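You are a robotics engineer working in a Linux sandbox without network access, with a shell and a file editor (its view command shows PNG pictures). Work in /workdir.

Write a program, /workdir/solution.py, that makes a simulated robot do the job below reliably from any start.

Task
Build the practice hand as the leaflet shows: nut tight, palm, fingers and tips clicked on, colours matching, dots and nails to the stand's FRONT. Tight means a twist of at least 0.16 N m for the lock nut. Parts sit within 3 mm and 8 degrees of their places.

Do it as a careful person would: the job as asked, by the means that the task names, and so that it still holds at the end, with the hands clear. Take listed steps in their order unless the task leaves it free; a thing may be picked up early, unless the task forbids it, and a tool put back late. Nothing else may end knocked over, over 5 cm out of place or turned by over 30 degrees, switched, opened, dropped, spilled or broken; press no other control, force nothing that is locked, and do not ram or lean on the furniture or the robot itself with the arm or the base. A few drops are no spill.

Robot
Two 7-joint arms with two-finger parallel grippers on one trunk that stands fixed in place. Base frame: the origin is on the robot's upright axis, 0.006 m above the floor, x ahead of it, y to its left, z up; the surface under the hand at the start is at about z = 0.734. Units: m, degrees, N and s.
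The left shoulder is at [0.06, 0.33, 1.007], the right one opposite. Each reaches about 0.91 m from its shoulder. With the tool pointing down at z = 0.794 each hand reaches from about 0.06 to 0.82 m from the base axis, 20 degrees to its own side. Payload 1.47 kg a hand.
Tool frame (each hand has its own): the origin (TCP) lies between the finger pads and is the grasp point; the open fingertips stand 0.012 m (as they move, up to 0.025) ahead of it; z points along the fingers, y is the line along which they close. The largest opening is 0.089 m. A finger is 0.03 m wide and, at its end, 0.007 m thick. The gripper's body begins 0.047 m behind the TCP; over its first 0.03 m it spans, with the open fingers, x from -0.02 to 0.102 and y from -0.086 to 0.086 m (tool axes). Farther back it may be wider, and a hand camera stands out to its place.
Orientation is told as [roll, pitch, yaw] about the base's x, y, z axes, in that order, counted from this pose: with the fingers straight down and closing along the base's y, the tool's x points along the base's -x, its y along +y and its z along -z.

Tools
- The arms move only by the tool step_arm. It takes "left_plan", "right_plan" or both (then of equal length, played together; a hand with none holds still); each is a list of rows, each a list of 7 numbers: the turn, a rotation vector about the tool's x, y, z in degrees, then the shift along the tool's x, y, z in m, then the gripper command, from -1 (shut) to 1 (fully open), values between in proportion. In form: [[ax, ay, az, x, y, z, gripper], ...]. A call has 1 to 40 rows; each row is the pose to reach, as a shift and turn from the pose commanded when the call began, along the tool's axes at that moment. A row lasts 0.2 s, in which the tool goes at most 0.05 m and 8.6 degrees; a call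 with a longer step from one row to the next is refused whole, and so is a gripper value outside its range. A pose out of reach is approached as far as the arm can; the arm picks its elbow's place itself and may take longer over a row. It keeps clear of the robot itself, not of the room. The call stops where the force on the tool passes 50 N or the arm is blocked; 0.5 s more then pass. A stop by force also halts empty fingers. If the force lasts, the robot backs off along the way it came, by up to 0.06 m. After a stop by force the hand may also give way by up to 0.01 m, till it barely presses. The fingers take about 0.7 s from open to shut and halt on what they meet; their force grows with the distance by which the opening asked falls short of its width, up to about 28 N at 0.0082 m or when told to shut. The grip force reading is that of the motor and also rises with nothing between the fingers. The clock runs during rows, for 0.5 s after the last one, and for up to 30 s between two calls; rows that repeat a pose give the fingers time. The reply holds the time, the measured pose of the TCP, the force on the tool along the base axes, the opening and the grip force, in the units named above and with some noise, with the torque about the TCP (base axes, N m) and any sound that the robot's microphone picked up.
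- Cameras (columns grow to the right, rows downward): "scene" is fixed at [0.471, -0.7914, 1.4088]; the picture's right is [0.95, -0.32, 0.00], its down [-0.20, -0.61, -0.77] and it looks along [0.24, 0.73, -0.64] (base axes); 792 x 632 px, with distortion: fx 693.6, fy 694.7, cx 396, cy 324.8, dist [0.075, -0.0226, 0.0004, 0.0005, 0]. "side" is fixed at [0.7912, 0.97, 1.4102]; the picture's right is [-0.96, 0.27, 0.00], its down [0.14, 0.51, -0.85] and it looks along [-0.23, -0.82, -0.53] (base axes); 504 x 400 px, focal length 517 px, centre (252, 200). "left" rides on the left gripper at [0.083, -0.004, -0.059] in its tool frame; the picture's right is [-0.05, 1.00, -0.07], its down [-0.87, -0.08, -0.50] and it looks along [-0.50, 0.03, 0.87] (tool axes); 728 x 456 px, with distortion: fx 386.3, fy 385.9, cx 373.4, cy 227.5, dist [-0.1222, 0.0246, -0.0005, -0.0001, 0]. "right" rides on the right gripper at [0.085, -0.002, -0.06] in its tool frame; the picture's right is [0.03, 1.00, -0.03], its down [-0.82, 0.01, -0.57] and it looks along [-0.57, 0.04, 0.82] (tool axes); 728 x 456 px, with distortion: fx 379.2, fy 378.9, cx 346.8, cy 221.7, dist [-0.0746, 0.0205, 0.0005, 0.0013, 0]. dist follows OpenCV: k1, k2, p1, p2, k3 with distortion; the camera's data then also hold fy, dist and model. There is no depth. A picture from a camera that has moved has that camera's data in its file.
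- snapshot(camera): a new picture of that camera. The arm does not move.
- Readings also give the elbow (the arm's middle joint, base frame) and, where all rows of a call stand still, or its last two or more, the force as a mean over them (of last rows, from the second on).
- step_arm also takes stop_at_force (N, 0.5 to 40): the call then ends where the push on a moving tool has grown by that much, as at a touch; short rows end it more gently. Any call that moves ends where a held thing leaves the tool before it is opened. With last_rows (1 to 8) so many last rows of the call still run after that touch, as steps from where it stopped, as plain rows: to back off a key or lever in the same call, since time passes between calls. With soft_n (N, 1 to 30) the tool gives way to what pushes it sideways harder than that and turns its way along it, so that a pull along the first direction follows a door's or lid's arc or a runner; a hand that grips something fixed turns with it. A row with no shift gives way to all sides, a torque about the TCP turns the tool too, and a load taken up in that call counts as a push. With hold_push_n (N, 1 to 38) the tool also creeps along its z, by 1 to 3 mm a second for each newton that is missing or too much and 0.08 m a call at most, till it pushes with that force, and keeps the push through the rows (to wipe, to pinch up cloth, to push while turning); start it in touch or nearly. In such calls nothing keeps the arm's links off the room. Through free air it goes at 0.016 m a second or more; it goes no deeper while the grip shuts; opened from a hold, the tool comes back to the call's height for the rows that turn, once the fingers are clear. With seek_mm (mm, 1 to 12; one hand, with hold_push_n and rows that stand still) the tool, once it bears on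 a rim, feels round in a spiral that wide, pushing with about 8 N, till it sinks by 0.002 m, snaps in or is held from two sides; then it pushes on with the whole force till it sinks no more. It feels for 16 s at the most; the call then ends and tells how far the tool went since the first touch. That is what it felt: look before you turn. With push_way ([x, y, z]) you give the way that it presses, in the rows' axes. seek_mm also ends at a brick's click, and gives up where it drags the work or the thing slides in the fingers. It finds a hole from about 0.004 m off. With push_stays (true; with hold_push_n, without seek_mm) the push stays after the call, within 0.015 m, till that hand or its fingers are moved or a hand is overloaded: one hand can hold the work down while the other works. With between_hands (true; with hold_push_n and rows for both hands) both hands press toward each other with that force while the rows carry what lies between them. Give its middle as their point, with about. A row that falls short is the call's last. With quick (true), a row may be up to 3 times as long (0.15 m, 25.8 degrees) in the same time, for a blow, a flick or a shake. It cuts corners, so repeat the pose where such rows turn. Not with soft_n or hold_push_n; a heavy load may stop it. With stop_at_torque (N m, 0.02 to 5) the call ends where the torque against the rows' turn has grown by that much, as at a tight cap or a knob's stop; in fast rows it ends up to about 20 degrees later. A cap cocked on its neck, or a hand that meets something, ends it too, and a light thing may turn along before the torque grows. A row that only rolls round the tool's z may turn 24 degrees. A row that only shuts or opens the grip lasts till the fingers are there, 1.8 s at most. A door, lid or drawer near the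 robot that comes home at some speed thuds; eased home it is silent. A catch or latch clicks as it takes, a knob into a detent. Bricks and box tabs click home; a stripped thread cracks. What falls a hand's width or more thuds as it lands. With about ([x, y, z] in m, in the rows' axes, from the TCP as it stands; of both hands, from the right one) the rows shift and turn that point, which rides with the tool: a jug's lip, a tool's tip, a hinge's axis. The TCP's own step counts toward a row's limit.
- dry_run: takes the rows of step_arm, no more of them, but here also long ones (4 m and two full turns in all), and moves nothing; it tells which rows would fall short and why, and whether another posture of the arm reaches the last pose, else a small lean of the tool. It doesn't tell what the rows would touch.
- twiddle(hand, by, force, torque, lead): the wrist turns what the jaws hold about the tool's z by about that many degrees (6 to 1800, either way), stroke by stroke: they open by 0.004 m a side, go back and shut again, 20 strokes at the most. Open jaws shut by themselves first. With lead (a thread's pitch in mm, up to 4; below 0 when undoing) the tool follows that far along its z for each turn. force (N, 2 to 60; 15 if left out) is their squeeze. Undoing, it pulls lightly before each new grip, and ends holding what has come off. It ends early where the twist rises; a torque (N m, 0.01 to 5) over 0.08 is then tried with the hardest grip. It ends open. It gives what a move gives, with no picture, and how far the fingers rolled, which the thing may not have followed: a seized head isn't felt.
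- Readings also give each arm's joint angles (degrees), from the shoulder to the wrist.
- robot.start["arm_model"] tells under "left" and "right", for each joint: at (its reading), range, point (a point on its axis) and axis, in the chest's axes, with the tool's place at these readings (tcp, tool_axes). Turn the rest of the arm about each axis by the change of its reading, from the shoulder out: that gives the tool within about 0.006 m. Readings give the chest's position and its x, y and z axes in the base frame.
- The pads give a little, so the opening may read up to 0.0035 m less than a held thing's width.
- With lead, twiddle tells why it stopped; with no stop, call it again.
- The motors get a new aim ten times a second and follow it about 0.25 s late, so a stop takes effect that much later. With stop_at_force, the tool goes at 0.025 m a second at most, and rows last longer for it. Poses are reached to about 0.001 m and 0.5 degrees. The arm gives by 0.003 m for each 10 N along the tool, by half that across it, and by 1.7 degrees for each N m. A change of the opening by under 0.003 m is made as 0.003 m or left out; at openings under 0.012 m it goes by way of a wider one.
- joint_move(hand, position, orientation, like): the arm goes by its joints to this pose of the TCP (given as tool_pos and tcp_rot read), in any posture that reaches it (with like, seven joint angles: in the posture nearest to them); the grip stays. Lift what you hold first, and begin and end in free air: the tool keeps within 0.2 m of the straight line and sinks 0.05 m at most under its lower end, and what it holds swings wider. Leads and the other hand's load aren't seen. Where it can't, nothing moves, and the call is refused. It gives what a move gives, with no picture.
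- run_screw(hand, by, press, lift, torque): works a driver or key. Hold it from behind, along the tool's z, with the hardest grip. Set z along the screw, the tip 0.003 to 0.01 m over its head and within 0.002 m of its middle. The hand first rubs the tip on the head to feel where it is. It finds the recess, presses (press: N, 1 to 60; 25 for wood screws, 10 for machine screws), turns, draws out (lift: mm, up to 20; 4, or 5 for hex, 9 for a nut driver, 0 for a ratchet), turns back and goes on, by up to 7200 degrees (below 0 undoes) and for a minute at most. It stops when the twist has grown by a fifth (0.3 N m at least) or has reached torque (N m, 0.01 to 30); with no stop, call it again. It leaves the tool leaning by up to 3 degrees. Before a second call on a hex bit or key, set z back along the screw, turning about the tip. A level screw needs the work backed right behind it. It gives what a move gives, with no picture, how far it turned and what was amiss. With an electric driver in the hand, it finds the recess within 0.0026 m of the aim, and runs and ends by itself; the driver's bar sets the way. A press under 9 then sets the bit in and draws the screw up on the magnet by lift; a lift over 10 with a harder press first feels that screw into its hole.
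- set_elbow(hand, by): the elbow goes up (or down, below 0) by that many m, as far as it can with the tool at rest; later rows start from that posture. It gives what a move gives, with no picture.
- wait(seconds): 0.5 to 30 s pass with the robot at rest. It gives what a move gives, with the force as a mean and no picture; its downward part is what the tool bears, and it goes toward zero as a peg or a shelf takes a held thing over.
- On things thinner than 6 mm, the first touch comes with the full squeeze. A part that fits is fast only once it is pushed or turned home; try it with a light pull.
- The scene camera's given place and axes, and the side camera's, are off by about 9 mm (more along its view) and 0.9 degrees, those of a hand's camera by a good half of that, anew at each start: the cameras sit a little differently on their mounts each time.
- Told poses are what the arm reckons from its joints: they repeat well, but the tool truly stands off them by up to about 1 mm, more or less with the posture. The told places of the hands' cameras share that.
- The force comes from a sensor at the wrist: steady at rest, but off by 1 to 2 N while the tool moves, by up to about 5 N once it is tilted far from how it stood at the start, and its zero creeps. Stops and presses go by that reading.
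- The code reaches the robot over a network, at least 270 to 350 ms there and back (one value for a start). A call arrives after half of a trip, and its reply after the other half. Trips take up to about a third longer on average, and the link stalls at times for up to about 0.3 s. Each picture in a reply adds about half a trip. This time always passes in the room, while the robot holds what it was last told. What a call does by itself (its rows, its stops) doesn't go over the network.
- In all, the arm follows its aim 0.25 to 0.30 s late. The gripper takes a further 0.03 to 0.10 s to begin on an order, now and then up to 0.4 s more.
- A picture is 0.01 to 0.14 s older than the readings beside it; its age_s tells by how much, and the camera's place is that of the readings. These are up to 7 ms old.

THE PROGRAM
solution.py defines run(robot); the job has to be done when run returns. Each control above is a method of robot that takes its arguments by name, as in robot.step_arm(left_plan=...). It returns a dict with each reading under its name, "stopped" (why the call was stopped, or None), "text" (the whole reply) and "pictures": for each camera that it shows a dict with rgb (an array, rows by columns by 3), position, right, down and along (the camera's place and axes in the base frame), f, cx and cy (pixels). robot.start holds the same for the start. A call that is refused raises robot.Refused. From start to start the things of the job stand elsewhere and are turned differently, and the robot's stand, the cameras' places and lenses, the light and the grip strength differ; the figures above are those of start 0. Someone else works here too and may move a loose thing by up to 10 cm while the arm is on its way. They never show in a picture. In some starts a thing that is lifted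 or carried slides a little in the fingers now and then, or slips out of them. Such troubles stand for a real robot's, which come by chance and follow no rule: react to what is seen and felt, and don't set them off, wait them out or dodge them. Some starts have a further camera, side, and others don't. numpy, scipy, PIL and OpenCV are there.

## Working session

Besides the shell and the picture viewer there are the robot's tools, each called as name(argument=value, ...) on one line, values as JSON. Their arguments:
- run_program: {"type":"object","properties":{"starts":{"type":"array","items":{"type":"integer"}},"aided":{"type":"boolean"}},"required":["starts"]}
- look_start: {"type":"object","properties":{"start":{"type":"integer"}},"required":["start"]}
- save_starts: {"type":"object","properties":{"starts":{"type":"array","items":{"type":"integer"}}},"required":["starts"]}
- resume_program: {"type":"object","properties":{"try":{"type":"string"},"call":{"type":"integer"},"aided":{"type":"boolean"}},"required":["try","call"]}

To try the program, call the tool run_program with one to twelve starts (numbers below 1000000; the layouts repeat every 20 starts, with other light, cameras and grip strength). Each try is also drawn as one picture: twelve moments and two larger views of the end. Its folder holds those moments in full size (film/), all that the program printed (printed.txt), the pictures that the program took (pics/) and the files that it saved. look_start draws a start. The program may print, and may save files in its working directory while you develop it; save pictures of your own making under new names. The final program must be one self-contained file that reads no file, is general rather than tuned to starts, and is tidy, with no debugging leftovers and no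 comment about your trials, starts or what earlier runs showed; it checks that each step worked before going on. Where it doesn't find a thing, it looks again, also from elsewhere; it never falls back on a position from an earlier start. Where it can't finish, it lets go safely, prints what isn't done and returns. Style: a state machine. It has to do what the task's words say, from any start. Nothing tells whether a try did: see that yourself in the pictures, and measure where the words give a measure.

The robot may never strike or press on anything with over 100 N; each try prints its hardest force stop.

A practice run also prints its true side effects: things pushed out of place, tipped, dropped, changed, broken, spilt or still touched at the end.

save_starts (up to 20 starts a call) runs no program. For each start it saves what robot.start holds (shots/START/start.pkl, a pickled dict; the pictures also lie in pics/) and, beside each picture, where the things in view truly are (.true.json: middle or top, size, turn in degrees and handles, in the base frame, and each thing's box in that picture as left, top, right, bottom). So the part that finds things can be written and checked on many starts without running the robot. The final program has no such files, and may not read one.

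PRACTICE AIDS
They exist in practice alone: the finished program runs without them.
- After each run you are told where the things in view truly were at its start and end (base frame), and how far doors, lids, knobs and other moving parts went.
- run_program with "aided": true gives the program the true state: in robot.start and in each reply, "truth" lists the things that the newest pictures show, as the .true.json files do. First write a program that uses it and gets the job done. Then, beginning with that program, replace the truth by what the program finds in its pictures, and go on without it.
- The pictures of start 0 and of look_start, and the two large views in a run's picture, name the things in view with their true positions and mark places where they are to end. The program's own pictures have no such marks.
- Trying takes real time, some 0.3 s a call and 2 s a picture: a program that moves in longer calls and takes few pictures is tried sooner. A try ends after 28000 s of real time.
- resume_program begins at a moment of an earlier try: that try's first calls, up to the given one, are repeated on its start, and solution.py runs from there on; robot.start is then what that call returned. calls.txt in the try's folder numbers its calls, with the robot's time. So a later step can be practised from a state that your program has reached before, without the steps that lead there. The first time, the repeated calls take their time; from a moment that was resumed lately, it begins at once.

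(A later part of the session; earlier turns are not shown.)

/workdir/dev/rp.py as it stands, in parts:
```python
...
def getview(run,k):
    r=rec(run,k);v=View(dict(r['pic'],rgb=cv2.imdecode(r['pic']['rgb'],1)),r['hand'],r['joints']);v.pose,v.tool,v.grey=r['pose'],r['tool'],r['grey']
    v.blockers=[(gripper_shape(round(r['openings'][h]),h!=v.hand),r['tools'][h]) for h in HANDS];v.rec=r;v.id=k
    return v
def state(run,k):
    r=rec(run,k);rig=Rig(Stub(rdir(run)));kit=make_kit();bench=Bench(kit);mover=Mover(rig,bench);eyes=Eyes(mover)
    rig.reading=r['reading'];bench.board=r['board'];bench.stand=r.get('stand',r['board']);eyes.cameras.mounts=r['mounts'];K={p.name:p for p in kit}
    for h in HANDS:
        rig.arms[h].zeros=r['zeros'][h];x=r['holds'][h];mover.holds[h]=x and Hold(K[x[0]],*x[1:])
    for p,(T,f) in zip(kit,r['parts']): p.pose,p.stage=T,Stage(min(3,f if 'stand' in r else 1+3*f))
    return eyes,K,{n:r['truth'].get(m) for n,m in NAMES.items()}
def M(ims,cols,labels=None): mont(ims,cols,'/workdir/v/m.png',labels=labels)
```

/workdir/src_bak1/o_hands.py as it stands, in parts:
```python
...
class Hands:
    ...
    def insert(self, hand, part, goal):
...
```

```bash
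cd /workdir; cat src/c_parts.py src/h_bench.py
```

```text
# ---------------------------------------------------------------- the kit

BOARD_X, BOARD_Y, BOARD_THICK = (-390, 390), (-130, 150), 8
ROD_TOP, THREAD_TOP, FOOT_TOP, FOOT_RADIUS = 108, 88, 18.5, 61.5
NUT_WIDTH, PITCH = 41.6, 2.0
TIP_LENGTH = 26.9  # without the nail's free end, which gives way


def peg(x, z, height, a, b, colour="white"):
    return Solid(colour, box((x - a, x + a), (-b, b), (z, z + height - 2)),
                 box((x - a + 0.8, x + a - 0.8), (0.8 - b, b - 0.8), (z + height,)))


def dot(colour, x, y, z, radius):
    return Mark(colour, ring(radius, radius, 0, 12)[:, [0, 2, 1]] + [x, y, z], -Y, 0.3)


def socket(a, b):
    return Mark("hole", box((-a, a), (-b, b), (0,)), -Z, 0.45)


def drum(colour, radius, height):
    return Solid(colour, ring(radius, radius, 0, 32), ring(radius, radius, height, 32))


def bore(top):
    return [Mark("hole", ring(6.2, 6.2, top, 16), Z, 0.55), Mark("hole", ring(6.2, 6.2, 0, 16), -Z, 0.55)]


def shaft(low, high, enough, step=10):
    return Handle(box((0,), (0,), np.arange(low, high + 1)), enough, np.r_[0:360:step], np.r_[-130:131:step // 2])


def finger_shape(colour, a, length):
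    b = 0.93 * a
    body = Solid("skin", ring(a, b, 0), ring(a, b, 0.55 * length), ring(0.92 * a, 0.92 * b, length))
    return Shape([body, peg(0, length, 9, 3.5, 2.25)], [dot(colour, 0, -b - 0.4, 8.2, 3.7), socket(4.35, 2.9)],
                 rests=[(0, 0)] + [(90, roll) for roll in range(0, 360, 90)], handles=[shaft(11, length - 1, 19)])


def tip_shape(colour, a):
    b = 0.92 * a
    body = [ring(s * a, s * b, z) for s, z in ((1, 0), (1, 12), (0.89, 20.2), (0.61, 25), (0.24, TIP_LENGTH))]
    nail = [ring(0.75 * a * np.sin(t), 1.6 * np.sin(t), 13.5 * np.cos(t), 10) + [0, -0.92 * b, 20]
            for t in np.radians([8, 35, 62, 90, 118, 145, 172])]
    return Shape([Solid("skin", *body), Solid(colour, *nail)], [socket(3.85, 2.6)],
                 rests=[(0, 0), (87, 0)] + [(94, roll) for roll in (70, 135, 180, 225, 290)], handles=[shaft(2, 22, 19)])


@dataclass(frozen=True)
class Digit:
    name: str
    colour: str
    x: float
    z: float
    half_width: float
    length: float


DIGITS = (Digit("thumb", "red", 61, 44, 10.5, 30), Digit("index", "pink", 34.5, 90, 9.0, 46),
          Digit("middle", "purple", 11.5, 90, 9.25, 55), Digit("ring", "teal", -11.5, 90, 8.85, 49),
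          Digit("little", "yellow", -34.5, 90, 8.0, 34))


def palm_shape():
    wrist, *hand = [ring(a, b, z, 28, 3) for a, b, z in (
        (23.9, 17.8, 0), (28.4, 17.5, 19), (41, 16.6, 45), (46.8, 13.8, 77), (45.8, 10.9, 90))]
    ball = [ring(a, b, z, 20, 2, x) for a, b, z, x in (
        (11.9, 14.6, 18.1, 33.3), (21.8, 13.4, 35.4, 49.7), (23.2, 12.2, 44, 50.9))]
    faces = Handle(box((-8, 0, 8), (0,), range(34, 71, 4)), 18, np.r_[0, 180], np.r_[-90:91:10])
    sides = Handle(box((0,), (0,), range(2, 13)), 9, np.r_[70:111:5, 250:291:5], np.r_[-140:141:5],
                   bite=7.5, top=14.5, fence=tuple(box(range(27, 50, 3), range(-9, 10, 3), (14,))))
    pegs = Handle(box((0,), (0,), range(92, 101)), 18, np.r_[90, 270], np.r_[-80:81:5], bottom=91, weak=True)
    return Shape([Solid("skin", *hand), Solid("skin", wrist, hand[0]), Solid("skin", *ball)]
                 + [peg(d.x, d.z, 12, 4.05, 2.55) for d in DIGITS],
                 [dot(d.colour, min(d.x, 57), -14.3, d.z - 8, 4.3) for d in DIGITS] + [socket(5.3, 3.2)],
                 rests=[(0, 0), (93, 0), (93, 180)], handles=[faces, sides, pegs])


PALM = palm_shape()
COLLAR = Shape([drum("brass", 28.1, 14)], bore(6) + [Mark("brass", ring(r, r, 14, 32), Z, 0.3) for r in (24.2, 28)],
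               rests=[(0, 0), (180, 0)], handles=[shaft(1, 13, 10, 20)], keyed=False)
SLEEVE = Shape([drum("skin", 23.5, 52)], bore(52) + [Mark("skin", ring(23.5, 23.5, 52, 32), Z, 0.3)],
               rests=[(0, 0), (90, 0)], handles=[shaft(10, 51, 22, 20)], keyed=False)
NUT = Shape([drum("black", NUT_WIDTH / 2, 12)], bore(12), handles=[shaft(1, 11, 8, 20)], keyed=False)
STAND = Shape([Solid("black", *[ring(r, r, z, 48) for r, z in ((FOOT_RADIUS, 0), (FOOT_RADIUS, 15), (58, FOOT_TOP))]),
               Solid("steel", ring(5.8, 5.8, 18, 16), ring(5.8, 5.8, THREAD_TOP, 16)),
               peg(0, THREAD_TOP, ROD_TOP - THREAD_TOP, 4.75, 2.65, "steel")])
PINS = Shape([Solid("steel", box((-2.5, 2.5), (-2.5, 2.5), (0, 7)) + [side * x, y, 0])
              for side, y in ((1, -60), (-1, 40)) for x in range(110, 331, 55)])
BOARD = Shape(STAND.solids, [Mark("grey", box(BOARD_X, BOARD_Y, (0,)), Z)])
BARE_BOARD = Shape(PINS.solids, BOARD.marks)


class Stage(IntEnum):
    LOOSE = auto()
    MOUNTED = auto()
    CHECKED = auto()


@dataclass(eq=False)
class Part:
    """A part of the kit: where it is, and its seat on its parent (on the stand, if it has none).

    It meets its peg or rod at travel above the seat, and is surely on it at less than proud above it.
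    Its leads are the places where it may be while its pose is not known.
    """
    name: str
    shape: Shape
    seat: np.ndarray
    travel: float
    proud: float
    parent: "Part" = None
    pose: np.ndarray = None
    leads: tuple = ()
    stage: Stage = Stage.LOOSE
    fast: bool = False
    moves: int = 0
    jams: int = 0
    fastenings: int = 0
    setbacks: int = 0

    @property
    def centre(self):
        return apply(self.pose, self.shape.middle)

    @property
    def is_finger(self):
        return self.parent is not None and self.parent.shape is PALM

    @property
    def is_tip(self):
        return self.parent is not None and self.parent.is_finger

    def lose(self):
        self.leads, self.pose, self.stage = (self.centre,), None, Stage.LOOSE


def make_kit():
    """The parts in the leaflet's order."""
    on_rod = [Part(name, shape, shift(z * Z), ROD_TOP - z, proud) for name, shape, z, proud in (
        ("collar", COLLAR, 20, 5), ("sleeve", SLEEVE, 26, 4), ("nut", NUT, 78, 16), ("palm", PALM, 92.2, 9))]
    fingers = [Part(f"{d.name} finger", finger_shape(d.colour, d.half_width, d.length), shift([d.x, 0, d.z]), 12, 7.5, on_rod[-1])
               for d in DIGITS]
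    tips = [Part(f"{d.name} tip", tip_shape(d.colour, 0.92 * d.half_width), shift(d.length * Z), 9, 5, finger)
            for d, finger in zip(DIGITS, fingers)]
    return on_rod + fingers + tips


# ---------------------------------------------------------------- the work place

def zone(*corners):
    return Solid(None, *corners)


TABLE_EDGE = BOARD_Y[0] - 61
UNSEEN = Shape([zone(box((250, 1500), (-1500, 1500), (0, 895))), zone(box((885, 1500), (-1500, 1500), (0, 1100)))])
OFF_LIMITS = Shape(dict(
    board=zone(box(BOARD_X, BOARD_Y, (-50, 0))),
    table=zone(box((-1000, 1000), (TABLE_EDGE, 900), (-700, -BOARD_THICK))),
    tub=zone(box((-900, -428), (-190, 260), (-50, 78)), box((-900, -470), (-150, 200), (145,))),
    towel=zone(box((490, 900), (-190, 200), (-50, 0)), box((540, 900), (-190, 200), (65,))),
    leaflet=zone(box((-480, 300), (177, 600), (-50, -8)), box((-480, 300), (290, 600), (320,)))).values())
TRUNK = Shape([zone(box((-200, 110), (-240, 240), (0, 1030))), zone(box((-200, 205), (-490, 490), (0, 750)))])


class Bench:
    """What is known of the work place: the board, the stand, the parts and the room that the arms keep out of."""

    def __init__(self, parts):
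        self.parts, self.board, self.stand, self.surveyed = parts, None, None, False

    def loose(self):
        """The shapes and poses of the parts that lie about."""
        return [(p.shape, p.pose) for p in self.parts if p.pose is not None and p.stage is Stage.LOOSE]

    def things(self, but=()):
        """The shapes and poses of all that stands on the table."""
        fixed = [] if self.board is None else [(STAND, self.stand), (PINS, self.board)]
        return fixed + [(p.shape, p.pose) for p in self.parts if p.pose is not None and p not in but]

    def built(self):
        """The stand with the parts that are known to sit on it, as one shape."""
        return joined([(STAND, WORLD)] + [(p.shape, inv(self.stand) @ p.pose) for p in self.parts if p.stage is Stage.CHECKED])

    def move_stand(self, T):
        for part in self.parts:
            if part.stage >= Stage.MOUNTED:
                part.pose = T @ inv(self.stand) @ part.pose
        self.stand = T

    def seat(self, part):
        return (part.parent.pose if part.parent else self.stand) @ part.seat

    def summit(self):
        """The height of the highest point of what is built so far."""
        return max([self.stand[2, 3] + ROD_TOP] + [p.pose[2, 3] + p.shape.height for p in self.parts if p.stage >= Stage.MOUNTED])

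    def ground(self, points):
        """The height of the stand's foot, the board or the table under points."""
        x, y, _ = np.moveaxis(apply(inv(self.board), points), -1, 0)
        outside = np.max([BOARD_X[0] - x, x - BOARD_X[1], BOARD_Y[0] - y, y - BOARD_Y[1]], 0)
        on_foot = norm(points[..., :2] - self.stand[:2, 3]) < FOOT_RADIUS - 2
        return self.board[2, 3] - BOARD_THICK * (outside > 0) + FOOT_TOP * on_foot

    def room(self, points):
        """The least distance of points from each of the zones that are off limits."""
        zones = [(TRUNK, WORLD), (UNSEEN, WORLD) if self.board is None else (OFF_LIMITS, self.board)]
        return np.array([solid.distance(local).min() for shape, T in zones
                         for local in [apply(inv(T), points)] for solid in shape.solids])
```

```bash
cd /workdir; grep -n '!!' runs/031_start514/log.txt | head; grep -v '^  ' runs/031_start514/log.txt | cut -c1-220 | sed -n 1,120p
```

```text
402:!! put_on [palm] n369: the palm doesn't show its colour to the front
430:!! locate [palm] n394: the palm is not where it seemed to be
survey (54s) board [689.9 157.2 744.5] -85.3 missing ['collar']
search (1s) collar [554.6 291.4 751. ] tilt 0.3 yaw -2.2 | err [ 0.6  0.4 -0. ] true tilt 0 yaw 134.0
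inspect (1s) collar [554.5 291.  751.6] tilt 0.5 yaw -2.7 | err [ 0.5 -0.   0.6] true tilt 0 yaw 134.0
plan (2s) collar: left merit 0.72 th50 ph-80 w56.2 cost 0.0 to [689.9 157.2 764.5] seats=True 
pick collar
confirm (0s) collar q0.62 [554.5 290.3 752.4] tilt 0.9 yaw -1.9 | err [ 0.5 -0.7  1.4] true tilt 0 yaw 134.0
sight_held (0s) q0.80 [554.6 290.3 792.8] tilt 1.0 yaw -1.9 | err [ 0.6 -0.7  0.8] true tilt 0 yaw 134.0 inhand [-17.3  -0.1  22.9]
put_on left
sight_held (0s) q0.72 [690.  156.3 869.8] tilt 1.1 yaw -125.3 | err [0.  0.3 1.8] true tilt 1 yaw 11.0 inhand [-21.1  -0.1  27.2]
track (0s) s[0.72, 0.72, 0.72] [689.4 156.8] -85.0 true [689. 157.] -85.0
sight_held (0s) q0.64 [690.5 156.8 866.5] tilt 2.4 yaw -125.2 | err [0.5 0.8 1.5] true tilt 1 yaw 11.0 inhand [-20.9  -0.1  28. ]
aim (1s) 2 [685.  159.5 799.7] move [ -0.6  -0.  -94.2] turn [0.6 2.2 0. ]
track (0s) s[0.7, 0.7, 0.7] [689.8 156.8] -85.0 true [689. 157.] -85.0
sight_held (0s) q0.65 [690.4 156.2 864.5] tilt 2.2 yaw -125.2 | err [0.4 0.2 2.5] true tilt 2 yaw 11.0 inhand [-20.3  -0.2  28. ]
aim (0s) 2 [686.2 159.  799.5] move [ -0.2   0.1 -92.2] turn [0.4 2.  0. ]
bear (0s) 6 load [ 2.5 -0.5  0.3] turned [-0.1  0.3 -0. ] off [-0.2  0.5 19.1]
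bear (0s) 11 load [-0.9  0.3  9.3] turned [ 0.2  0.  -0.2] off [-0.2  0.3  0.7]
slide_on (0s) collar k0 True off [-0.2  0.3  0.7]
release collar clicks 0 off [-0.4  0.3  0.7]
track (0s) s[0.69, 0.68, 0.68] [689.6 156.8] -85.0 true [689. 157.] -85.0
on_seat (0s) collar q0.64 [ 0.8  0.9 -0.2] [ 1.6 -1.4 -0. ] SEAT [689.6 156.8 771.5] tilt 0.0 yaw -85.0 | err [-0.4  0.8  0.5] true tilt 0 yaw 11.0
inspect (1s) sleeve [ 557.2 -143.   762.2] tilt 0.2 yaw -1.8 | err [0.2 0.  0.2] true tilt 0 yaw 9.0
plan (1s) sleeve: left merit 1.06 th20 ph140 w46.8 cost -3.0 to [689.6 156.8 770.5] seats=True 
pick sleeve
confirm (0s) sleeve q0.87 [ 557.4 -142.8  763.2] tilt 0.1 yaw -1.9 | err [0.4 0.2 1.2] true tilt 0 yaw 9.0
sight_held (0s) q0.87 [ 557.  -143.   803.5] tilt 0.1 yaw -1.8 | err [-0.   0.   0.5] true tilt 0 yaw 9.0 inhand [-10.6   0.1  39.2]
put_on left
sight_held (0s) q0.90 [689.1 154.8 893.6] tilt 0.2 yaw 34.8 | err [ 0.1 -0.2  0.6] true tilt 0 yaw 46.0 inhand [-10.8   0.2  39.6]
track (0s) s[0.74, 0.74, 0.74] [690.3 156.7] -85.0 true [689. 157.] -85.0
sight_held (0s) q0.85 [690.3 157.  885.3] tilt 0.1 yaw 34.8 | err [0.3 0.  0.3] true tilt 0 yaw 46.0 inhand [-10.6   0.1  40.3]
aim (0s) 2 [687.2 157.2 812.1] move [  0.6  -0.2 -88.7] turn [ 0.1 -0.1 -0. ]
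track (0s) s[0.74, 0.74, 0.74] [690.2 156.7] -85.0 true [689. 157.] -85.0
sight_held (0s) q0.82 [690.2 156.8 881.5] tilt 0.1 yaw 34.8 | err [ 0.2 -0.2  0.5] true tilt 0 yaw 46.0 inhand [-10.6   0.2  40.3]
aim (1s) 2 [687.  156.9 811.6] move [  0.5  -0.2 -85.3] turn [ 0.1 -0.2 -0. ]
bear (0s) 6 load [-1.4  0.5  5.6] turned [-0.1 -0.1  0.1] off [-0.3 -0.1  0.5]
slide_on (0s) sleeve k0 True off [-0.3 -0.1  0.5]
release sleeve clicks 0 off [-0.3 -0.1  0.5]
track (0s) s[0.67, 0.67, 0.67] [690.2 156.7] -85.0 true [689. 157.] -85.0
on_seat (0s) sleeve q0.90 [ 0.3  0.5 -0.6] [-0.1 -0.1  0. ] SEAT [690.2 156.7 796.5] tilt 0.0 yaw -85.0 | err [0.2 0.7 0.5] true tilt 0 yaw 46.0
inspect (1s) nut [609.8 408.7 750.8] tilt 0.6 yaw 0.2 | err [0.8 0.7 0.8] true tilt 0 yaw -57.0
plan (1s) nut: left merit 0.93 th0 ph-160 w41.6 cost -2.6 to [690.2 156.7 822.5] seats=True 
pick nut
confirm (0s) nut q0.75 [609.4 408.3 750.7] tilt 0.5 yaw 1.0 | err [0.4 0.3 0.7] true tilt 0 yaw -57.0
sight_held (0s) q0.96 [609.7 408.9 791.2] tilt 0.3 yaw 0.9 | err [-0.3 -0.1  0.2] true tilt 0 yaw -57.0 inhand [ 0.9  0.2 26.5]
put_on left
sight_held (0s) q0.71 [689.9 157.8 874.5] tilt 0.1 yaw -45.0 | err [-0.1  0.8  0.5] true tilt 0 yaw -100.0 inhand [ 0.9  0.  26.6]
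track (0s) s[0.64, 0.64, 0.64] [690.1 156.9] -86.0 true [689. 157.] -85.0
sight_held (0s) q0.69 [690.3 156.5 865.7] tilt 0.3 yaw -45.0 | err [ 0.3  0.5 -0.3] true tilt 0 yaw -100.0 inhand [ 1.2  0.1 26.8]
aim (1s) 2 [689.5 157.2 849.4] move [ -0.2   0.3 -37. ] turn [ 0.   0.2 -0. ]
track (0s) s[0.64, 0.64, 0.64] [689.9 156.7] -86.0 true [689. 157.] -85.0
sight_held (0s) q0.65 [690.6 156.6 861.1] tilt 0.2 yaw -45.0 | err [-0.4  0.6 -0.9] true tilt 0 yaw -100.0 inhand [ 1.1  0.1 26.8]
aim (1s) 2 [689.6 157.3 848.7] move [ -0.4   0.3 -33.2] turn [ 0.   0.1 -0. ]
bear (0s) 6 load [-3.4  0.8  6. ] turned [-0.   0.2  0. ] off [-0.3  0.1 11.2]
slide_on (0s) nut k0 True off [-0.3  0.1 11.2]
release nut clicks 0 off [-0.3  0.1 11.2]
tighten nut
snug (0s) 0.51
track (0s) s[0.64, 0.64, 0.64] [690.5 156.9] -86.5 true [689. 157.] -85.0
on_seat (0s) nut q0.67 [-0.1 -0.3 -0.2] [ 0.2 -0.6 -0. ] SEAT [690.5 156.9 828.5] tilt 0.0 yaw -86.5 | err [ 1.5 -0.1  0.5] true tilt 0 yaw 179.0
inspect (1s) palm [764.  -11.7 795.2] tilt 0.1 yaw -85.3 | err [-0.   0.3  0.2] true tilt 0 yaw -85.0
plan (0s) palm: left merit 1.01 th60 ph-180 w35.6 cost -0.4 to [690.5 156.9 836.7] seats=True 
pick palm
confirm (0s) palm q0.86 [763.9 -10.9 795.3] tilt 0.1 yaw -85.1 | err [-0.1  1.1  0.3] true tilt 0 yaw -85.0
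sight_held (0s) q0.25 [764.4 -13.  836.7] tilt 1.1 yaw -85.1 | err [-1.6 28.  20.7] true tilt 40 yaw -87.0 inhand [-47.7  -0.1  42.4]
put_on left
sight_held (0s) q0.25 [691.3 143.1 919.2] tilt 0.4 yaw -86.6 | err [-0.7 28.1 20.2] true tilt 39 yaw -88.0 inhand [-47.8   0.1  43. ]
track (0s) s[0.7, 0.7, 0.7] [690.2 156.5] -86.5 true [689. 157.] -85.0
sight_held (1s) q0.25 [690.9 143.4 910.1] tilt 1.0 yaw -86.2 | err [-1.1 27.4 20.1] true tilt 40 yaw -88.0 inhand [-47.9   1.   43.7]
!! put_on [palm] n369: the palm doesn't show its colour to the front
withdraw right
withdraw left
set_down left
sight_held (0s) q0.25 [732.3 -79.7 836. ] tilt 1.0 yaw -86.0 | err [-0.7 27.3 22. ] true tilt 41 yaw -87.0 inhand [-47.7   0.   42.4]
release palm
!! locate [palm] n394: the palm is not where it seemed to be
withdraw left
withdraw right
search (1s) palm None
survey (32s) board [689.7 157.1 744.5] -85.2 missing ['palm']
search (2s) palm None
search (2s) palm None
search (4s) palm None
search (3s) palm None
survey (35s) board [689.6 157.  744.5] -85.2 missing ['palm']
search (2s) palm None
search (1s) palm None
search (1s) palm None
search (3s) palm None
survey (32s) board [689.8 157.  744.5] -85.3 missing ['palm']
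search (1s) palm None
search (1s) palm None
search (4s) palm None
search (3s) palm None
survey (35s) board [689.6 157.  744.5] -85.3 missing ['palm']
search (2s) palm None
search (3s) palm None
search (4s) palm None
search (1s) palm None
survey (34s) board [689.9 156.9 744.5] -85.2 missing ['palm']
search (2s) palm None
search (2s) palm None
search (3s) palm None
search (2s) palm None
survey (35s) board [689.6 157.  744.5] -85.3 missing ['palm']
search (2s) palm None
search (2s) palm None
search (2s) palm None
search (4s) palm None
survey (33s) board [689.7 157.  744.5] -85.3 missing ['palm']
search (2s) palm None
search (2s) palm None
search (3s) palm None
search (3s) palm None
survey (35s) board [689.5 157.1 744.5] -85.2 missing ['palm', 'index finger']
search (2s) palm None
search (1s) palm None
search (1s) palm None
search (4s) palm None
survey (31s) board [689.7 157.1 744.5] -85.2 missing ['palm']
search (2s) palm None
```

```bash
cd /workdir; cat src/e_view.py src/f_fit.py; cat dev/rp.py dev/t11.py dev/s1.py
```

```text
# ---------------------------------------------------------------- pictures

# Each colour's ranges of hue, saturation and lightness, reckoned from the board's grey.
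COLOURS = {"skin": ((-64, -24), (0.17, 0.5), (-0.4, 2)), "brass": ((-95, -60), (0.45, 3), (-0.9, 2)),
           "black": ((-180, 180), (-1, 0.08), (-4, -0.33)), "white": ((-180, 180), (-1, 0.14), (0.2, 2)),
           "steel": ((-180, 180), (-1, 0.1), (-4, 2)), "hole": ((-180, 180), (-1, 3), (-4, -0.3)),
           "red": ((-22, 10), (0.55, 3), (-0.9, 0.6)), "pink": ((3, 28), (0.3, 0.82), (0.0, 2)),
           "purple": ((38, 70), (0.2, 3), (-1.2, 0.7)), "teal": ((155, 215), (0.12, 3), (-1.2, 0.7)),
           "yellow": ((-95, -66), (0.42, 3), (-0.5, 2))}
BURNT_OUT = 249


def within(value, low, high, soft):
    """1 inside a range, falling to 0 over soft beyond it."""
    return np.clip(1 + np.minimum(value - low, high - value) / soft, 0, 1)


class View:
    """One picture with its camera."""

    def __init__(self, picture, hand=None, joints=None):
        self.hand, self.joints, self.tool = hand, joints, None
        self.rgb = np.ascontiguousarray(picture["rgb"], np.uint8)
        self.smooth = cv2.GaussianBlur(self.rgb.astype(np.float32), (0, 0), 0.7)
        self.size = np.array(self.rgb.shape[1::-1])
        self.focal = np.array([picture["f"], picture.get("fy", picture["f"])])
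        self.centre = np.array([picture["cx"], picture["cy"]]) - 0.5
        self.dist = np.array(picture.get("dist", np.zeros(5)), float)
        axes = np.c_[picture["right"], picture["down"], picture["along"]]
        self.told = pose(Rotation.from_matrix(axes).as_matrix(), np.array(picture["position"]) * 1e3)
        self.pose = self.told
        self.grey, self.shade = np.ones(3), 0.0
        self.blockers = []

    def project(self, points, base=WORLD):
        c = apply(inv(self.pose) @ base, points)
        depth = np.maximum(c[..., 2], 1.0)
        x, y = np.clip(c[..., 0] / depth, -2.5, 2.5), np.clip(c[..., 1] / depth, -2.5, 2.5)
        k1, k2, p1, p2, k3 = self.dist
        r = np.minimum(x * x + y * y, 2.5)
        gain = 1 + r * (k1 + r * (k2 + r * k3)) + 2 * (p1 * y + p2 * x)
        return np.stack([x * gain + p2 * r, y * gain + p1 * r], -1) * self.focal + self.centre

    def rays(self, pixels):
        """The directions of pixels, in the camera's axes."""
        flat = ((np.asarray(pixels, float) - self.centre) / self.focal).reshape(-1, 1, 2)
        flat = cv2.undistortPointsIter(flat, np.eye(3), self.dist, None, None, (3, 30, 1e-8))
        return unit(np.c_[flat[:, 0], np.ones(len(flat))])

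    def inside(self, pixels, border=3):
        return ((pixels > border) & (pixels < self.size - 1 - border)).all(-1)

    def shows(self, points, others=(), margin=1.0):
        """Which of the points are in the picture and behind no gripper or other thing."""
        shown = self.inside(self.project(points))
        eye, middle = self.pose[:3, 3], points.mean(0)
        spread = norm(points - middle).max() + margin
        for shape, T in (*self.blockers, *others):
            back = inv(T)
            here, at, local = apply(back, eye), apply(back, middle), apply(back, points)
            way = unit(at - here)
            for solid in shape.solids:
                off = solid.middle - here
                if off @ off - (off @ way) ** 2 < (solid.radius + spread) ** 2:
                    shown &= ~solid.crossed(local, here, margin)
        return shown

    def covered(self, things, margin):
        """A mask of the pixels that things cover, widened by a margin in pixels."""
        mask = np.zeros(self.rgb.shape[:2], np.uint8)
        for shape, T in things:
            for solid in shape.solids:
                if apply(inv(self.pose) @ T, solid.corners)[:, 2].min() > 2:
                    hull = cv2.convexHull(self.project(solid.corners, T).round().astype(np.int32))
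                    cv2.fillConvexPoly(mask, hull, 1)
                    cv2.polylines(mask, [hull], True, 1, 2 * margin + 1)
        return mask

    @cached_property
    def free(self):
        return self.covered(self.blockers, 4) == 0

    def sample(self, pixels):
        """The colours at pixels, scaled so that the board's grey is 1."""
        flat = pixels.astype(np.float32).reshape(len(pixels), -1, 2)
        colours = cv2.remap(self.smooth, flat, None, cv2.INTER_LINEAR, borderMode=cv2.BORDER_REPLICATE)
        return colours.reshape(pixels.shape[:-1] + (3,)) / np.float32(self.grey)

    @cached_property
    def tones(self):
        """Each pixel's redness, blueness and lightness, as logarithms."""
        red, green, blue = cv2.split(np.log(self.smooth / np.float32(self.grey) + np.float32(0.05)))
        return cv2.merge([red - green, blue - green, np.maximum(red, np.maximum(green, blue))])

    def legible(self, colour):
        """Which pixels can tell a colour: where the red is burnt out, skin looks like wood."""
        return (self.smooth[..., 0] < BURNT_OUT) | (colour != "skin")


def likeness(colour, tones, shade=0.0):
    """How well tones match a colour, which may be darker by shade, from 0 to 1."""
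    hues, saturations, lightnesses = COLOURS[colour]
    redness, blueness, lightness = np.moveaxis(tones, -1, 0)
    middle = sum(hues) / 2
    return (within(middle + wrap(heading((redness, blueness)) - middle), *hues, 10)
            * within(np.hypot(redness, blueness), *saturations, max(0.06, 0.3 * saturations[0]))
            * within(lightness, lightnesses[0] - shade, lightnesses[1], 0.2))


# ---------------------------------------------------------------- fitting shapes to pictures

CONTRAST = np.array([[0.33, 0.33, 0.33], [1, -1, 0], [0.5, 0.5, -1]], np.float32).T


def outline(shape, T, view, others=()):
    """The visible points of a shape's outlines, in its own axes, and their normals in the picture."""
    eye, found = apply(inv(T), view.pose[:3, 3]), [np.zeros((0, 5))]
    for piece in shape.solids + shape.marks:
        flat = isinstance(piece, Mark)
        if piece.colour is None or flat and unit(eye - piece.middle) @ piece.normal < piece.steep:
            continue
        pixels = view.project(piece.corners, T)
        first = cv2.convexHull(pixels.astype(np.float32), returnPoints=False)[:, 0]
        second = np.roll(first, -1)
        sides = pixels[second] - pixels[first]
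        run = np.r_[0, np.cumsum(norm(sides) + 1e-6)]
        count = int(min(run[-1] / 2.5, 150)) + 1
        at = (np.arange(count) + 0.5) / count * run[-1]
        k = np.searchsorted(run, at) - 1
        t = ((at - run[k]) / (run[k + 1] - run[k]))[:, None]
        points = piece.corners[first[k]] * (1 - t) + piece.corners[second[k]] * t
        hidden = np.zeros(count, bool)
        for solid in shape.solids:
            if solid is not piece and not (flat and solid.distance(piece.middle) < 0.6):
                hidden |= solid.crossed(points, eye, -0.3 if flat else 0.3, behind=solid.colour == piece.colour)
        found.append(np.c_[points, unit(sides[k][:, ::-1] * [1, -1])][~hidden])
    found = np.vstack(found)
    if len(found):
        found = found[view.shows(apply(T, found[:, :3]), others)]
    return found[:, :3], found[:, 3:]


def edges(view, pixels, normals, reach):
    """How far along each normal the nearest strong edge lies, and how clear it is (0 to 1)."""
    steps = np.arange(-reach - 1.5, reach + 1.6, 0.5)
    line = pixels[:, None] + normals[:, None] * steps[:, None]
    along = (normals[:, ::-1] * [1, -1])[:, None]
    profile = (view.sample(line - along) + view.sample(line) + view.sample(line + along)) @ CONTRAST / 3
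    slope, steps = norm(profile[:, 4:] - profile[:, :-4]), steps[3:-3]
    before, here, after = slope[:, :-2], slope[:, 1:-1], slope[:, 2:]
    merit = (here >= before) * (here > after) * here * np.exp(-0.85 * (steps / reach) ** 2)
    best = np.arange(len(merit)), merit.argmax(1)
    a, b, c = before[best], here[best], after[best]
    offset = steps[best[1]] + 0.25 * np.clip((a - c) / np.minimum(a - 2 * b + c, -1e-9), -1, 1)
    return offset, np.clip((b - 0.04) / 0.15, 0, 1) * (merit[best] > 0)


def robust_step(slopes, offsets, trust, reach, spread, moved):
    """The least-squares step that explains the offsets, heeding no outliers and straying little from the start."""
    prior, step = 1 / np.maximum(spread, 1e-3) ** 2, np.zeros(len(moved))
    for scale in np.array([0.6, 0.4, 0.25, 0.25]) * reach:
        weighted = slopes.T * (trust / (1 + ((offsets - slopes @ step) / scale) ** 2))
        step = np.linalg.solve(weighted @ slopes + np.diag(prior), weighted @ offsets - prior * moved)
    return step


def refine(shape, T, views, spread, others=(), reaches=(6, 4, 3, 2, 2), axes=WORLD, pivot=None):
    """The pose near T that lays a shape's outlines on the pictures' edges.

    spread tells how far T may be off: three angles about the pivot and three lengths, along the given axes.
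    """
    moved = np.zeros(6)
    centre = pose(axes[:3, :3], apply(T, shape.middle if pivot is None else pivot))

    def placed(x):
        return centre @ pose(turn(x[:3]), x[3:]) @ inv(centre) @ T

    for reach in reaches:
        now, nearby = placed(moved), [placed(moved + d) for d in 0.01 * np.eye(6)]
        rows = [np.zeros((0, 8))]
        for view in views:
            points, normals = outline(shape, now, view, others)
            if len(points) > 3:
                pixels = view.project(points, now)
                slopes = [((view.project(points, P) - pixels) * normals).sum(1) * 100 for P in nearby]
                rows.append(np.column_stack([*slopes, *edges(view, pixels, normals, reach)]))
        rows = np.vstack(rows)
        moved += robust_step(rows[:, :6], rows[:, 6], 0.5 * rows[:, 7], reach, spread, moved)
    return placed(moved)


def support(shape, T, views, others=()):
    """The share of a shape's visible outlines that lies on edges of the pictures."""
    hits = [np.zeros(6)]
    for view in views:
        points, normals = outline(shape, T, view, others)
        if len(points):
            offset, clear = edges(view, view.project(points, T), normals, 4)
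            slack = 0.7 + 0.4 * view.focal[0] / norm(T[:3, 3] - view.pose[:3, 3])
            hits.append(clear * np.exp(-0.5 * (offset / slack) ** 2))
    return np.concatenate(hits).mean()


def follow(shape, T, views, spread, others=()):
    """The support and the pose of a shape that may have moved some way from T."""
    reaches = (28, 20, 13, 9, 6, 4, 2)
    fits = [refine(shape, T, views, spread, others, reaches[first:]) for first in (4, 2, 0)]
    return max(((support(shape, fit, views, others), fit) for fit in fits), key=itemgetter(0))


from data import *
class Stub(Replay):
    def __init__(s,run):
        n=int(run.split('start')[1]);f=run+'/start.pkl'
        s.start=pickle.load(open(f if os.path.exists(f) else f'/workdir/shots/{n}/start.pkl','rb'))
def rdir(run): return run if '/' in run else '/workdir/runs/%03d_start%s'%(int(run.split('_')[0]),run.split('_')[1])
def rec(run,k): return pickle.load(open(f'{rdir(run)}/v{k:04d}.pkl','rb'))
def ids(run): return sorted(int(f[-8:-4]) for f in glob.glob(rdir(run)+'/v0*.pkl')+glob.glob(rdir(run)+'/v1*.pkl')+glob.glob(rdir(run)+'/v2*.pkl'))
def getview(run,k):
    r=rec(run,k);v=View(dict(r['pic'],rgb=cv2.imdecode(r['pic']['rgb'],1)),r['hand'],r['joints']);v.pose,v.tool,v.grey=r['pose'],r['tool'],r['grey']
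    v.blockers=[(gripper_shape(round(r['openings'][h]),h!=v.hand),r['tools'][h]) for h in HANDS];v.rec=r;v.id=k
    return v
def state(run,k):
    r=rec(run,k);rig=Rig(Stub(rdir(run)));kit=make_kit();bench=Bench(kit);mover=Mover(rig,bench);eyes=Eyes(mover)
    rig.reading=r['reading'];bench.board=r['board'];bench.stand=r.get('stand',r['board']);eyes.cameras.mounts=r['mounts'];K={p.name:p for p in kit}
    for h in HANDS:
        rig.arms[h].zeros=r['zeros'][h];x=r['holds'][h];mover.holds[h]=x and Hold(K[x[0]],*x[1:])
    for p,(T,f) in zip(kit,r['parts']): p.pose,p.stage=T,Stage(min(3,f if 'stand' in r else 1+3*f))
    return eyes,K,{n:r['truth'].get(m) for n,m in NAMES.items()}
def M(ims,cols,labels=None): mont(ims,cols,'/workdir/v/m.png',labels=labels)
from s1 import *
for a in sys.argv[1:]:
    run,k=a.split(':');k=int(k);eyes,K,TR=state(run,k);h=next(h for h in HANDS if eyes.mover.holds[h]);hold=eyes.mover.holds[h];p=hold.part
    vs={}
    for j in (k-1,k): v=getview(run,j);v.shade=GRIPPER_SHADE;vs[v.hand]=v
    eyes.snap=lambda h:vs[h]
    try: eyes.aim([h,OTHER[h]])
    except Trouble as e: print(e)
    T=eyes.mover.held_pose(h);print(a,p.name,round(heading(T[:3,0])),round(angle_between(T[:3,2],Z),1),'true',TR[p.name]['yaw'],TR[p.name]['tilt'])
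from rp import *
def crop(v,things,c,half,px=420,draw=True):
    m=v.project(c);s=px/(2*half*v.focal[0]/norm(c-v.pose[:3,3]))
    im=cv2.warpAffine(v.rgb,np.array([[s,0,px/2-s*m[0]],[0,s,px/2-s*m[1]]]),(px,px),flags=cv2.INTER_CUBIC)
    for sh,T in things if draw else []:
        P,N=outline(sh,T,v,[t for t in things if t[0] is not sh])
        for q in (v.project(P,T)-m)*s+px/2: cv2.circle(im,(int(q[0]*16),int(q[1]*16)),14,(0,255,0),-1,cv2.LINE_AA,4)
    return im
if __name__=='__main__':
  ims=[]
  for a in sys.argv[1:]:
    run,k=a.split(':');k=int(k);eyes,K,TR=state(run,k);v=getview(run,k);held=eyes.held()
    ims.append(crop(v,held+eyes.bench.things(),held[0][1][:3,3]+5*Z,35,400))
  M(ims,min(4,len(ims)),sys.argv[1:])
```

```bash
cd /workdir; for r in runs/0{2[0-9],3[0-9]}_*; do grep -H 'slipped out' $r/log.txt 2>/dev/null; done | cut -c1-150
```

```text
runs/022_start104/log.txt:!! put_on [thumb finger] n479: the thumb finger slipped out of the jaws
runs/023_start215/log.txt:!! pick [little finger] n907: the little finger slipped out of the jaws
runs/024_start200/log.txt:!! put_on [thumb finger] n461: the thumb finger slipped out of the jaws
runs/024_start205/log.txt:!! put_on [thumb finger] n470: the thumb finger slipped out of the jaws
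runs/024_start205/log.txt:!! set_down [thumb finger] n537: the thumb finger slipped out of the jaws
runs/024_start210/log.txt:!! set_down [ring tip] n1270: the ring tip slipped out of the jaws
runs/024_start211/log.txt:!! set_down [thumb finger] n461: the thumb finger slipped out of the jaws
runs/024_start211/log.txt:!! set_down [index tip] n934: the index tip slipped out of the jaws
runs/024_start213/log.txt:!! put_on [index finger] n488: the index finger slipped out of the jaws
runs/024_start213/log.txt:!! set_down [middle tip] n1111: the middle tip slipped out of the jaws
runs/024_start213/log.txt:!! set_down [little tip] n1343: the little tip slipped out of the jaws
runs/028_start300/log.txt:!! set_down [index finger] n544: the index finger slipped out of the jaws
runs/028_start300/log.txt:!! put_on [ring finger] n730: the ring finger slipped out of the jaws
runs/028_start304/log.txt:!! set_down [index tip] n1135: the index tip slipped out of the jaws
runs/028_start305/log.txt:!! pick [thumb finger] n415: the thumb finger slipped out of the jaws
runs/028_start306/log.txt:!! set_down [ring finger] n678: the ring finger slipped out of the jaws
runs/028_start306/log.txt:!! pick [index tip] n935: the index tip slipped out of the jaws
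runs/028_start316/log.txt:!! put_on [sleeve] n270: the sleeve slipped out of the jaws
runs/029_start401/log.txt:!! hand_over [palm] n345: the palm slipped out of the jaws
runs/029_start403/log.txt:!! put_on [collar] n102: the collar slipped out of the jaws
runs/031_start507/log.txt:!! set_down [thumb tip] n864: the thumb tip slipped out of the jaws
runs/031_start516/log.txt:!! put_on [ring finger] n661: the ring finger slipped out of the jaws
runs/031_start516/log.txt:!! set_down [ring finger] n705: the ring finger slipped out of the jaws
runs/031_start516/log.txt:!! set_down [little tip] n1450: the little tip slipped out of the jaws
```

```bash
cd /workdir; sed -n 365,432p runs/031_start514/log.txt | cut -c1-200; ls runs/031_start514/v03*.pkl runs/031_start514/v04[0-3]*.pkl | xargs -n1 basename | tr '\n' ' '
```

```text
  337 t708 joint r [693.7 -80.8 911. ] F [-0.3 -0.2  0. ] Tz-0.02 w88.7  
  339 snap right
  340 t712 joint r [688.5 -64.9 906.9] F [-0.4  0.1  0.1] Tz-0.05 w88.7  
  341 t714 joint r [680.  -43.7 907.9] F [-0.3  0.   0. ] Tz-0.03 w88.7  
  342 t716 joint r [666.4 -19.7 911.6] F [-0.1  0.2  0. ] Tz-0.05 w88.7  
  344 snap right
inspect (1s) palm [764.  -11.7 795.2] tilt 0.1 yaw -85.3 | err [-0.   0.3  0.2] true tilt 0 yaw -85.0
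plan (0s) palm: left merit 1.01 th60 ph-180 w35.6 cost -0.4 to [690.5 156.9 836.7] seats=True 
pick palm
  345 t721 joint r [ 619.  -273.9 1036.1] F [-0.6  0.3 -0.2] Tz-0.05 w88.7  
  346 t724 joint r [ 460.4 -395.7 1096.9] F [-0.3 -0.3  0.1] Tz0.01 w88.7  
  347 t726 step_ l [ 459.7  396.5 1097.6] F [-0.2  0.  -1.5] Tz0.01 w47.1  
  348 t727 joint l [ 592.3  313.7 1068.4] F [-0.4  0.3 -0.9] Tz0.01 w47.1  
  349 t729 joint l [702.7 200.  978.5] F [ 0.1 -0.2 -0.6] Tz-0.01 w47.1  
  350 t731 joint l [756.   87.  850.8] F [ 0.4  0.7 -0.6] Tz-0.04 w47.1  
  352 snap left
confirm (0s) palm q0.86 [763.9 -10.9 795.3] tilt 0.1 yaw -85.1 | err [-0.1  1.1  0.3] true tilt 0 yaw -85.0
  353 t737 step_ l [761.6  17.4 811.1] F [ 0.8  0.6 -0.4] Tz-0.10 w47.1 {'stop_at_force': 5.0} 
  354 t739 step_ l [762.   14.5 808.9] F [ 0.4  0.9 -0.8] Tz-0.05 w47.1 {'stop_at_force': 5.0} 
  355 t740 step_ l [762.1  14.8 809. ] F [ 0.9  0.8 -0.5] Tz-0.09 w31.2  
  356 t743 step_ l [762.4  14.3 848.5] F [ 0.6  0.8 -2. ] Tz-0.08 w27.9 {'stop_at_force': 12} 
  357 snap left
sight_held (0s) q0.25 [764.4 -13.  836.7] tilt 1.1 yaw -85.1 | err [-1.6 28.  20.7] true tilt 40 yaw -87.0 inhand [-47.7  -0.1  42.4]
put_on left
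  358 t745 joint l [762.3  15.4 898.2] F [ 0.5  0.8 -2. ] Tz-0.07 w27.9  
  359 t747 joint l [689.7 171.  931. ] F [ 1.3  0.8 -2. ] Tz-0.17 w27.9  
  361 snap left
sight_held (0s) q0.25 [691.3 143.1 919.2] tilt 0.4 yaw -86.6 | err [-0.7 28.1 20.2] true tilt 39 yaw -88.0 inhand [-47.8   0.1  43. ]
  362 t751 step_ l [689.9 171.  921.6] F [ 0.7  0.5 -1.7] Tz-0.09 w27.9 {'stop_at_force': 5.0} 
  363 t752 joint r [ 542.1 -322.2 1079.7] F [-0.1  0.  -0.1] Tz-0.01 w88.7  
  364 t755 joint r [ 608.  -203.2 1047.6] F [0.1 0.2 0.2] Tz-0.04 w88.7  
  365 t756 joint r [630.8 -35.  997.5] F [0.  0.3 0.1] Tz-0.06 w88.7  
  366 t758 joint r [578.3 158.6 927.7] F [-0.3  0.   0.2] Tz-0.02 w88.7  
  368 snap left
  369 snap right
track (0s) s[0.7, 0.7, 0.7] [690.2 156.5] -86.5 true [689. 157.] -85.0
sight_held (1s) q0.25 [690.9 143.4 910.1] tilt 1.0 yaw -86.2 | err [-1.1 27.4 20.1] true tilt 40 yaw -88.0 inhand [-47.9   1.   43.7]
!! put_on [palm] n369: the palm doesn't show its colour to the front
withdraw right
withdraw left
  370 t764 step_ l [689.5 170.9 942.7] F [ 0.8  0.7 -1.7] Tz-0.12 w27.9 {'stop_at_force': 10} 
  371 t765 joint r [630.4 -34.1 997.6] F [-0.2  0.2  0. ] Tz-0.04 w88.7  
  372 t767 joint r [ 607.7 -202.8 1047.5] F [ 0.   0.1 -0.1] Tz-0.02 w88.7  
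  373 t769 joint r [ 540.7 -322.5 1079.9] F [-0.5  0.2  0.3] Tz-0.02 w88.7  
  374 t771 joint r [ 459.9 -395.6 1096.7] F [-0.6  0.  -0.1] Tz-0.02 w88.7  
set_down left
  375 t772 joint l [730.4 -52.7 898.6] F [ 1.1  0.6 -1.7] Tz-0.15 w27.9  
  376 t774 joint l [730.3 -52.7 847.1] F [ 0.6  0.7 -1.5] Tz-0.08 w27.9  
  378 snap left
sight_held (0s) q0.25 [732.3 -79.7 836. ] tilt 1.0 yaw -86.0 | err [-0.7 27.3 22. ] true tilt 41 yaw -87.0 inhand [-47.7   0.   42.4]
  379 t778 step_ l [730.2 -53.  825.2] F [ 0.9  0.8 -2.1] Tz-0.11 w27.9 {'stop_at_force': 5.0} {'stopped': 'row 8: touch'}
release palm
  380 t780 step_ l [729.9 -53.1 825.5] F [ 0.7  0.7 -0.5] Tz-0.10 w38.0  
  381 t784 step_ l [725.4  20.2 865.9] F [ 0.7  0.7 -0.5] Tz-0.09 w38.0 {'stop_at_force': 10} 
  382 t786 step_ l [725.4  20.  886.3] F [ 0.6  0.6 -0.6] Tz-0.08 w38.0 {'stop_at_force': 10} 
  383 t788 joint l [676.1 140.2 976.5] F [ 0.3  0.3 -0.5] Tz-0.04 w38.0  
  384 t790 joint l [ 586.7  284.8 1059.3] F [-0.1  0.1 -1.1] Tz0.00 w38.0  
  385 t792 joint l [ 460.1  395.7 1097. ] F [-0.3 -0.3 -1. ] Tz0.03 w38.0  
  386 t794 joint r [ 592.8 -265.9 1049.6] F [-0.5  0.1  0. ] Tz-0.05 w88.7  
  387 t796 joint r [ 657.3 -144.4  929.4] F [-0.2  0.1  0.2] Tz-0.04 w88.7  
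  389 snap right
  390 t800 joint r [ 653.4 -131.5  916.8] F [-0.3  0.   0.3] Tz-0.05 w88.7  
  391 t801 joint r [ 645.8 -109.6  917. ] F [-0.1 -0.2  0.1] Tz-0.02 w88.7  
  392 t804 joint r [633.7 -81.1 929.8] F [-0.1  0.2  0.1] Tz-0.05 w88.7  
  394 snap right
!! locate [palm] n394: the palm is not where it seemed to be
withdraw left
withdraw right
v0327.pkl v0333.pkl v0339.pkl v0344.pkl v0352.pkl v0357.pkl v0361.pkl v0368.pkl v0369.pkl v0378.pkl v0389.pkl v0394.pkl v0399.pkl v0405.pkl v0414.pkl v0421.pkl v0425.pkl v0433.pkl v0437.pkl 
```

```bash
cd /workdir/dev; cat > /tmp/v1.py <<'E'
import sys;sys.path.insert(0,'/workdir/dev')
from rp import *
run=sys.argv[1];ks=list(map(int,sys.argv[2:]))
ims=[cv2.resize(getview(run,k).rgb,(546,342),interpolation=cv2.INTER_AREA) for k in ks]
M(ims,3,[str(k) for k in ks])
for k in ks: print(k, state(run,k)[2]['palm'])
E
timeout 100 python /tmp/v1.py 31_514 352 357 369 378 389 394 399 405 414
```

```text
352 {'name': 'practice palm', 'centre': [0.764, -0.012, 0.795], 'size': [0.12, 0.036, 0.102], 'yaw': -85.0, 'tilt': 0, 'foot_top_z': [0.744, 0.846]}
357 {'name': 'practice palm', 'centre': [0.766, -0.041, 0.816], 'size': [0.12, 0.036, 0.102], 'yaw': -87.0, 'tilt': 40, 'foot_top_z': [0.738, 0.894]}
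369 {'name': 'practice palm', 'centre': [0.692, 0.116, 0.89], 'size': [0.12, 0.036, 0.102], 'yaw': -88.0, 'tilt': 40, 'foot_top_z': [0.812, 0.968]}
378 {'name': 'practice palm', 'centre': [0.733, -0.107, 0.814], 'size': [0.12, 0.036, 0.102], 'yaw': -87.0, 'tilt': 41, 'foot_top_z': [0.736, 0.893]}
389 {'name': 'practice palm', 'centre': [0.732, -0.107, 0.793], 'size': [0.12, 0.036, 0.102], 'yaw': -87.0, 'tilt': 37, 'foot_top_z': [0.716, 0.87]}
394 {'name': 'practice palm', 'centre': [0.732, -0.107, 0.793], 'size': [0.12, 0.036, 0.102], 'yaw': -87.0, 'tilt': 37, 'foot_top_z': [0.716, 0.87]}
399 {'name': 'practice palm', 'centre': [0.732, -0.107, 0.793], 'size': [0.12, 0.036, 0.102], 'yaw': -87.0, 'tilt': 37, 'foot_top_z': [0.716, 0.87]}
405 {'name': 'practice palm', 'centre': [0.732, -0.107, 0.793], 'size': [0.12, 0.036, 0.102], 'yaw': -87.0, 'tilt': 37, 'foot_top_z': [0.716, 0.87]}
414 {'name': 'practice palm', 'centre': [0.732, -0.107, 0.793], 'size': [0.12, 0.036, 0.102], 'yaw': -87.0, 'tilt': 37, 'foot_top_z': [0.716, 0.87]}
```

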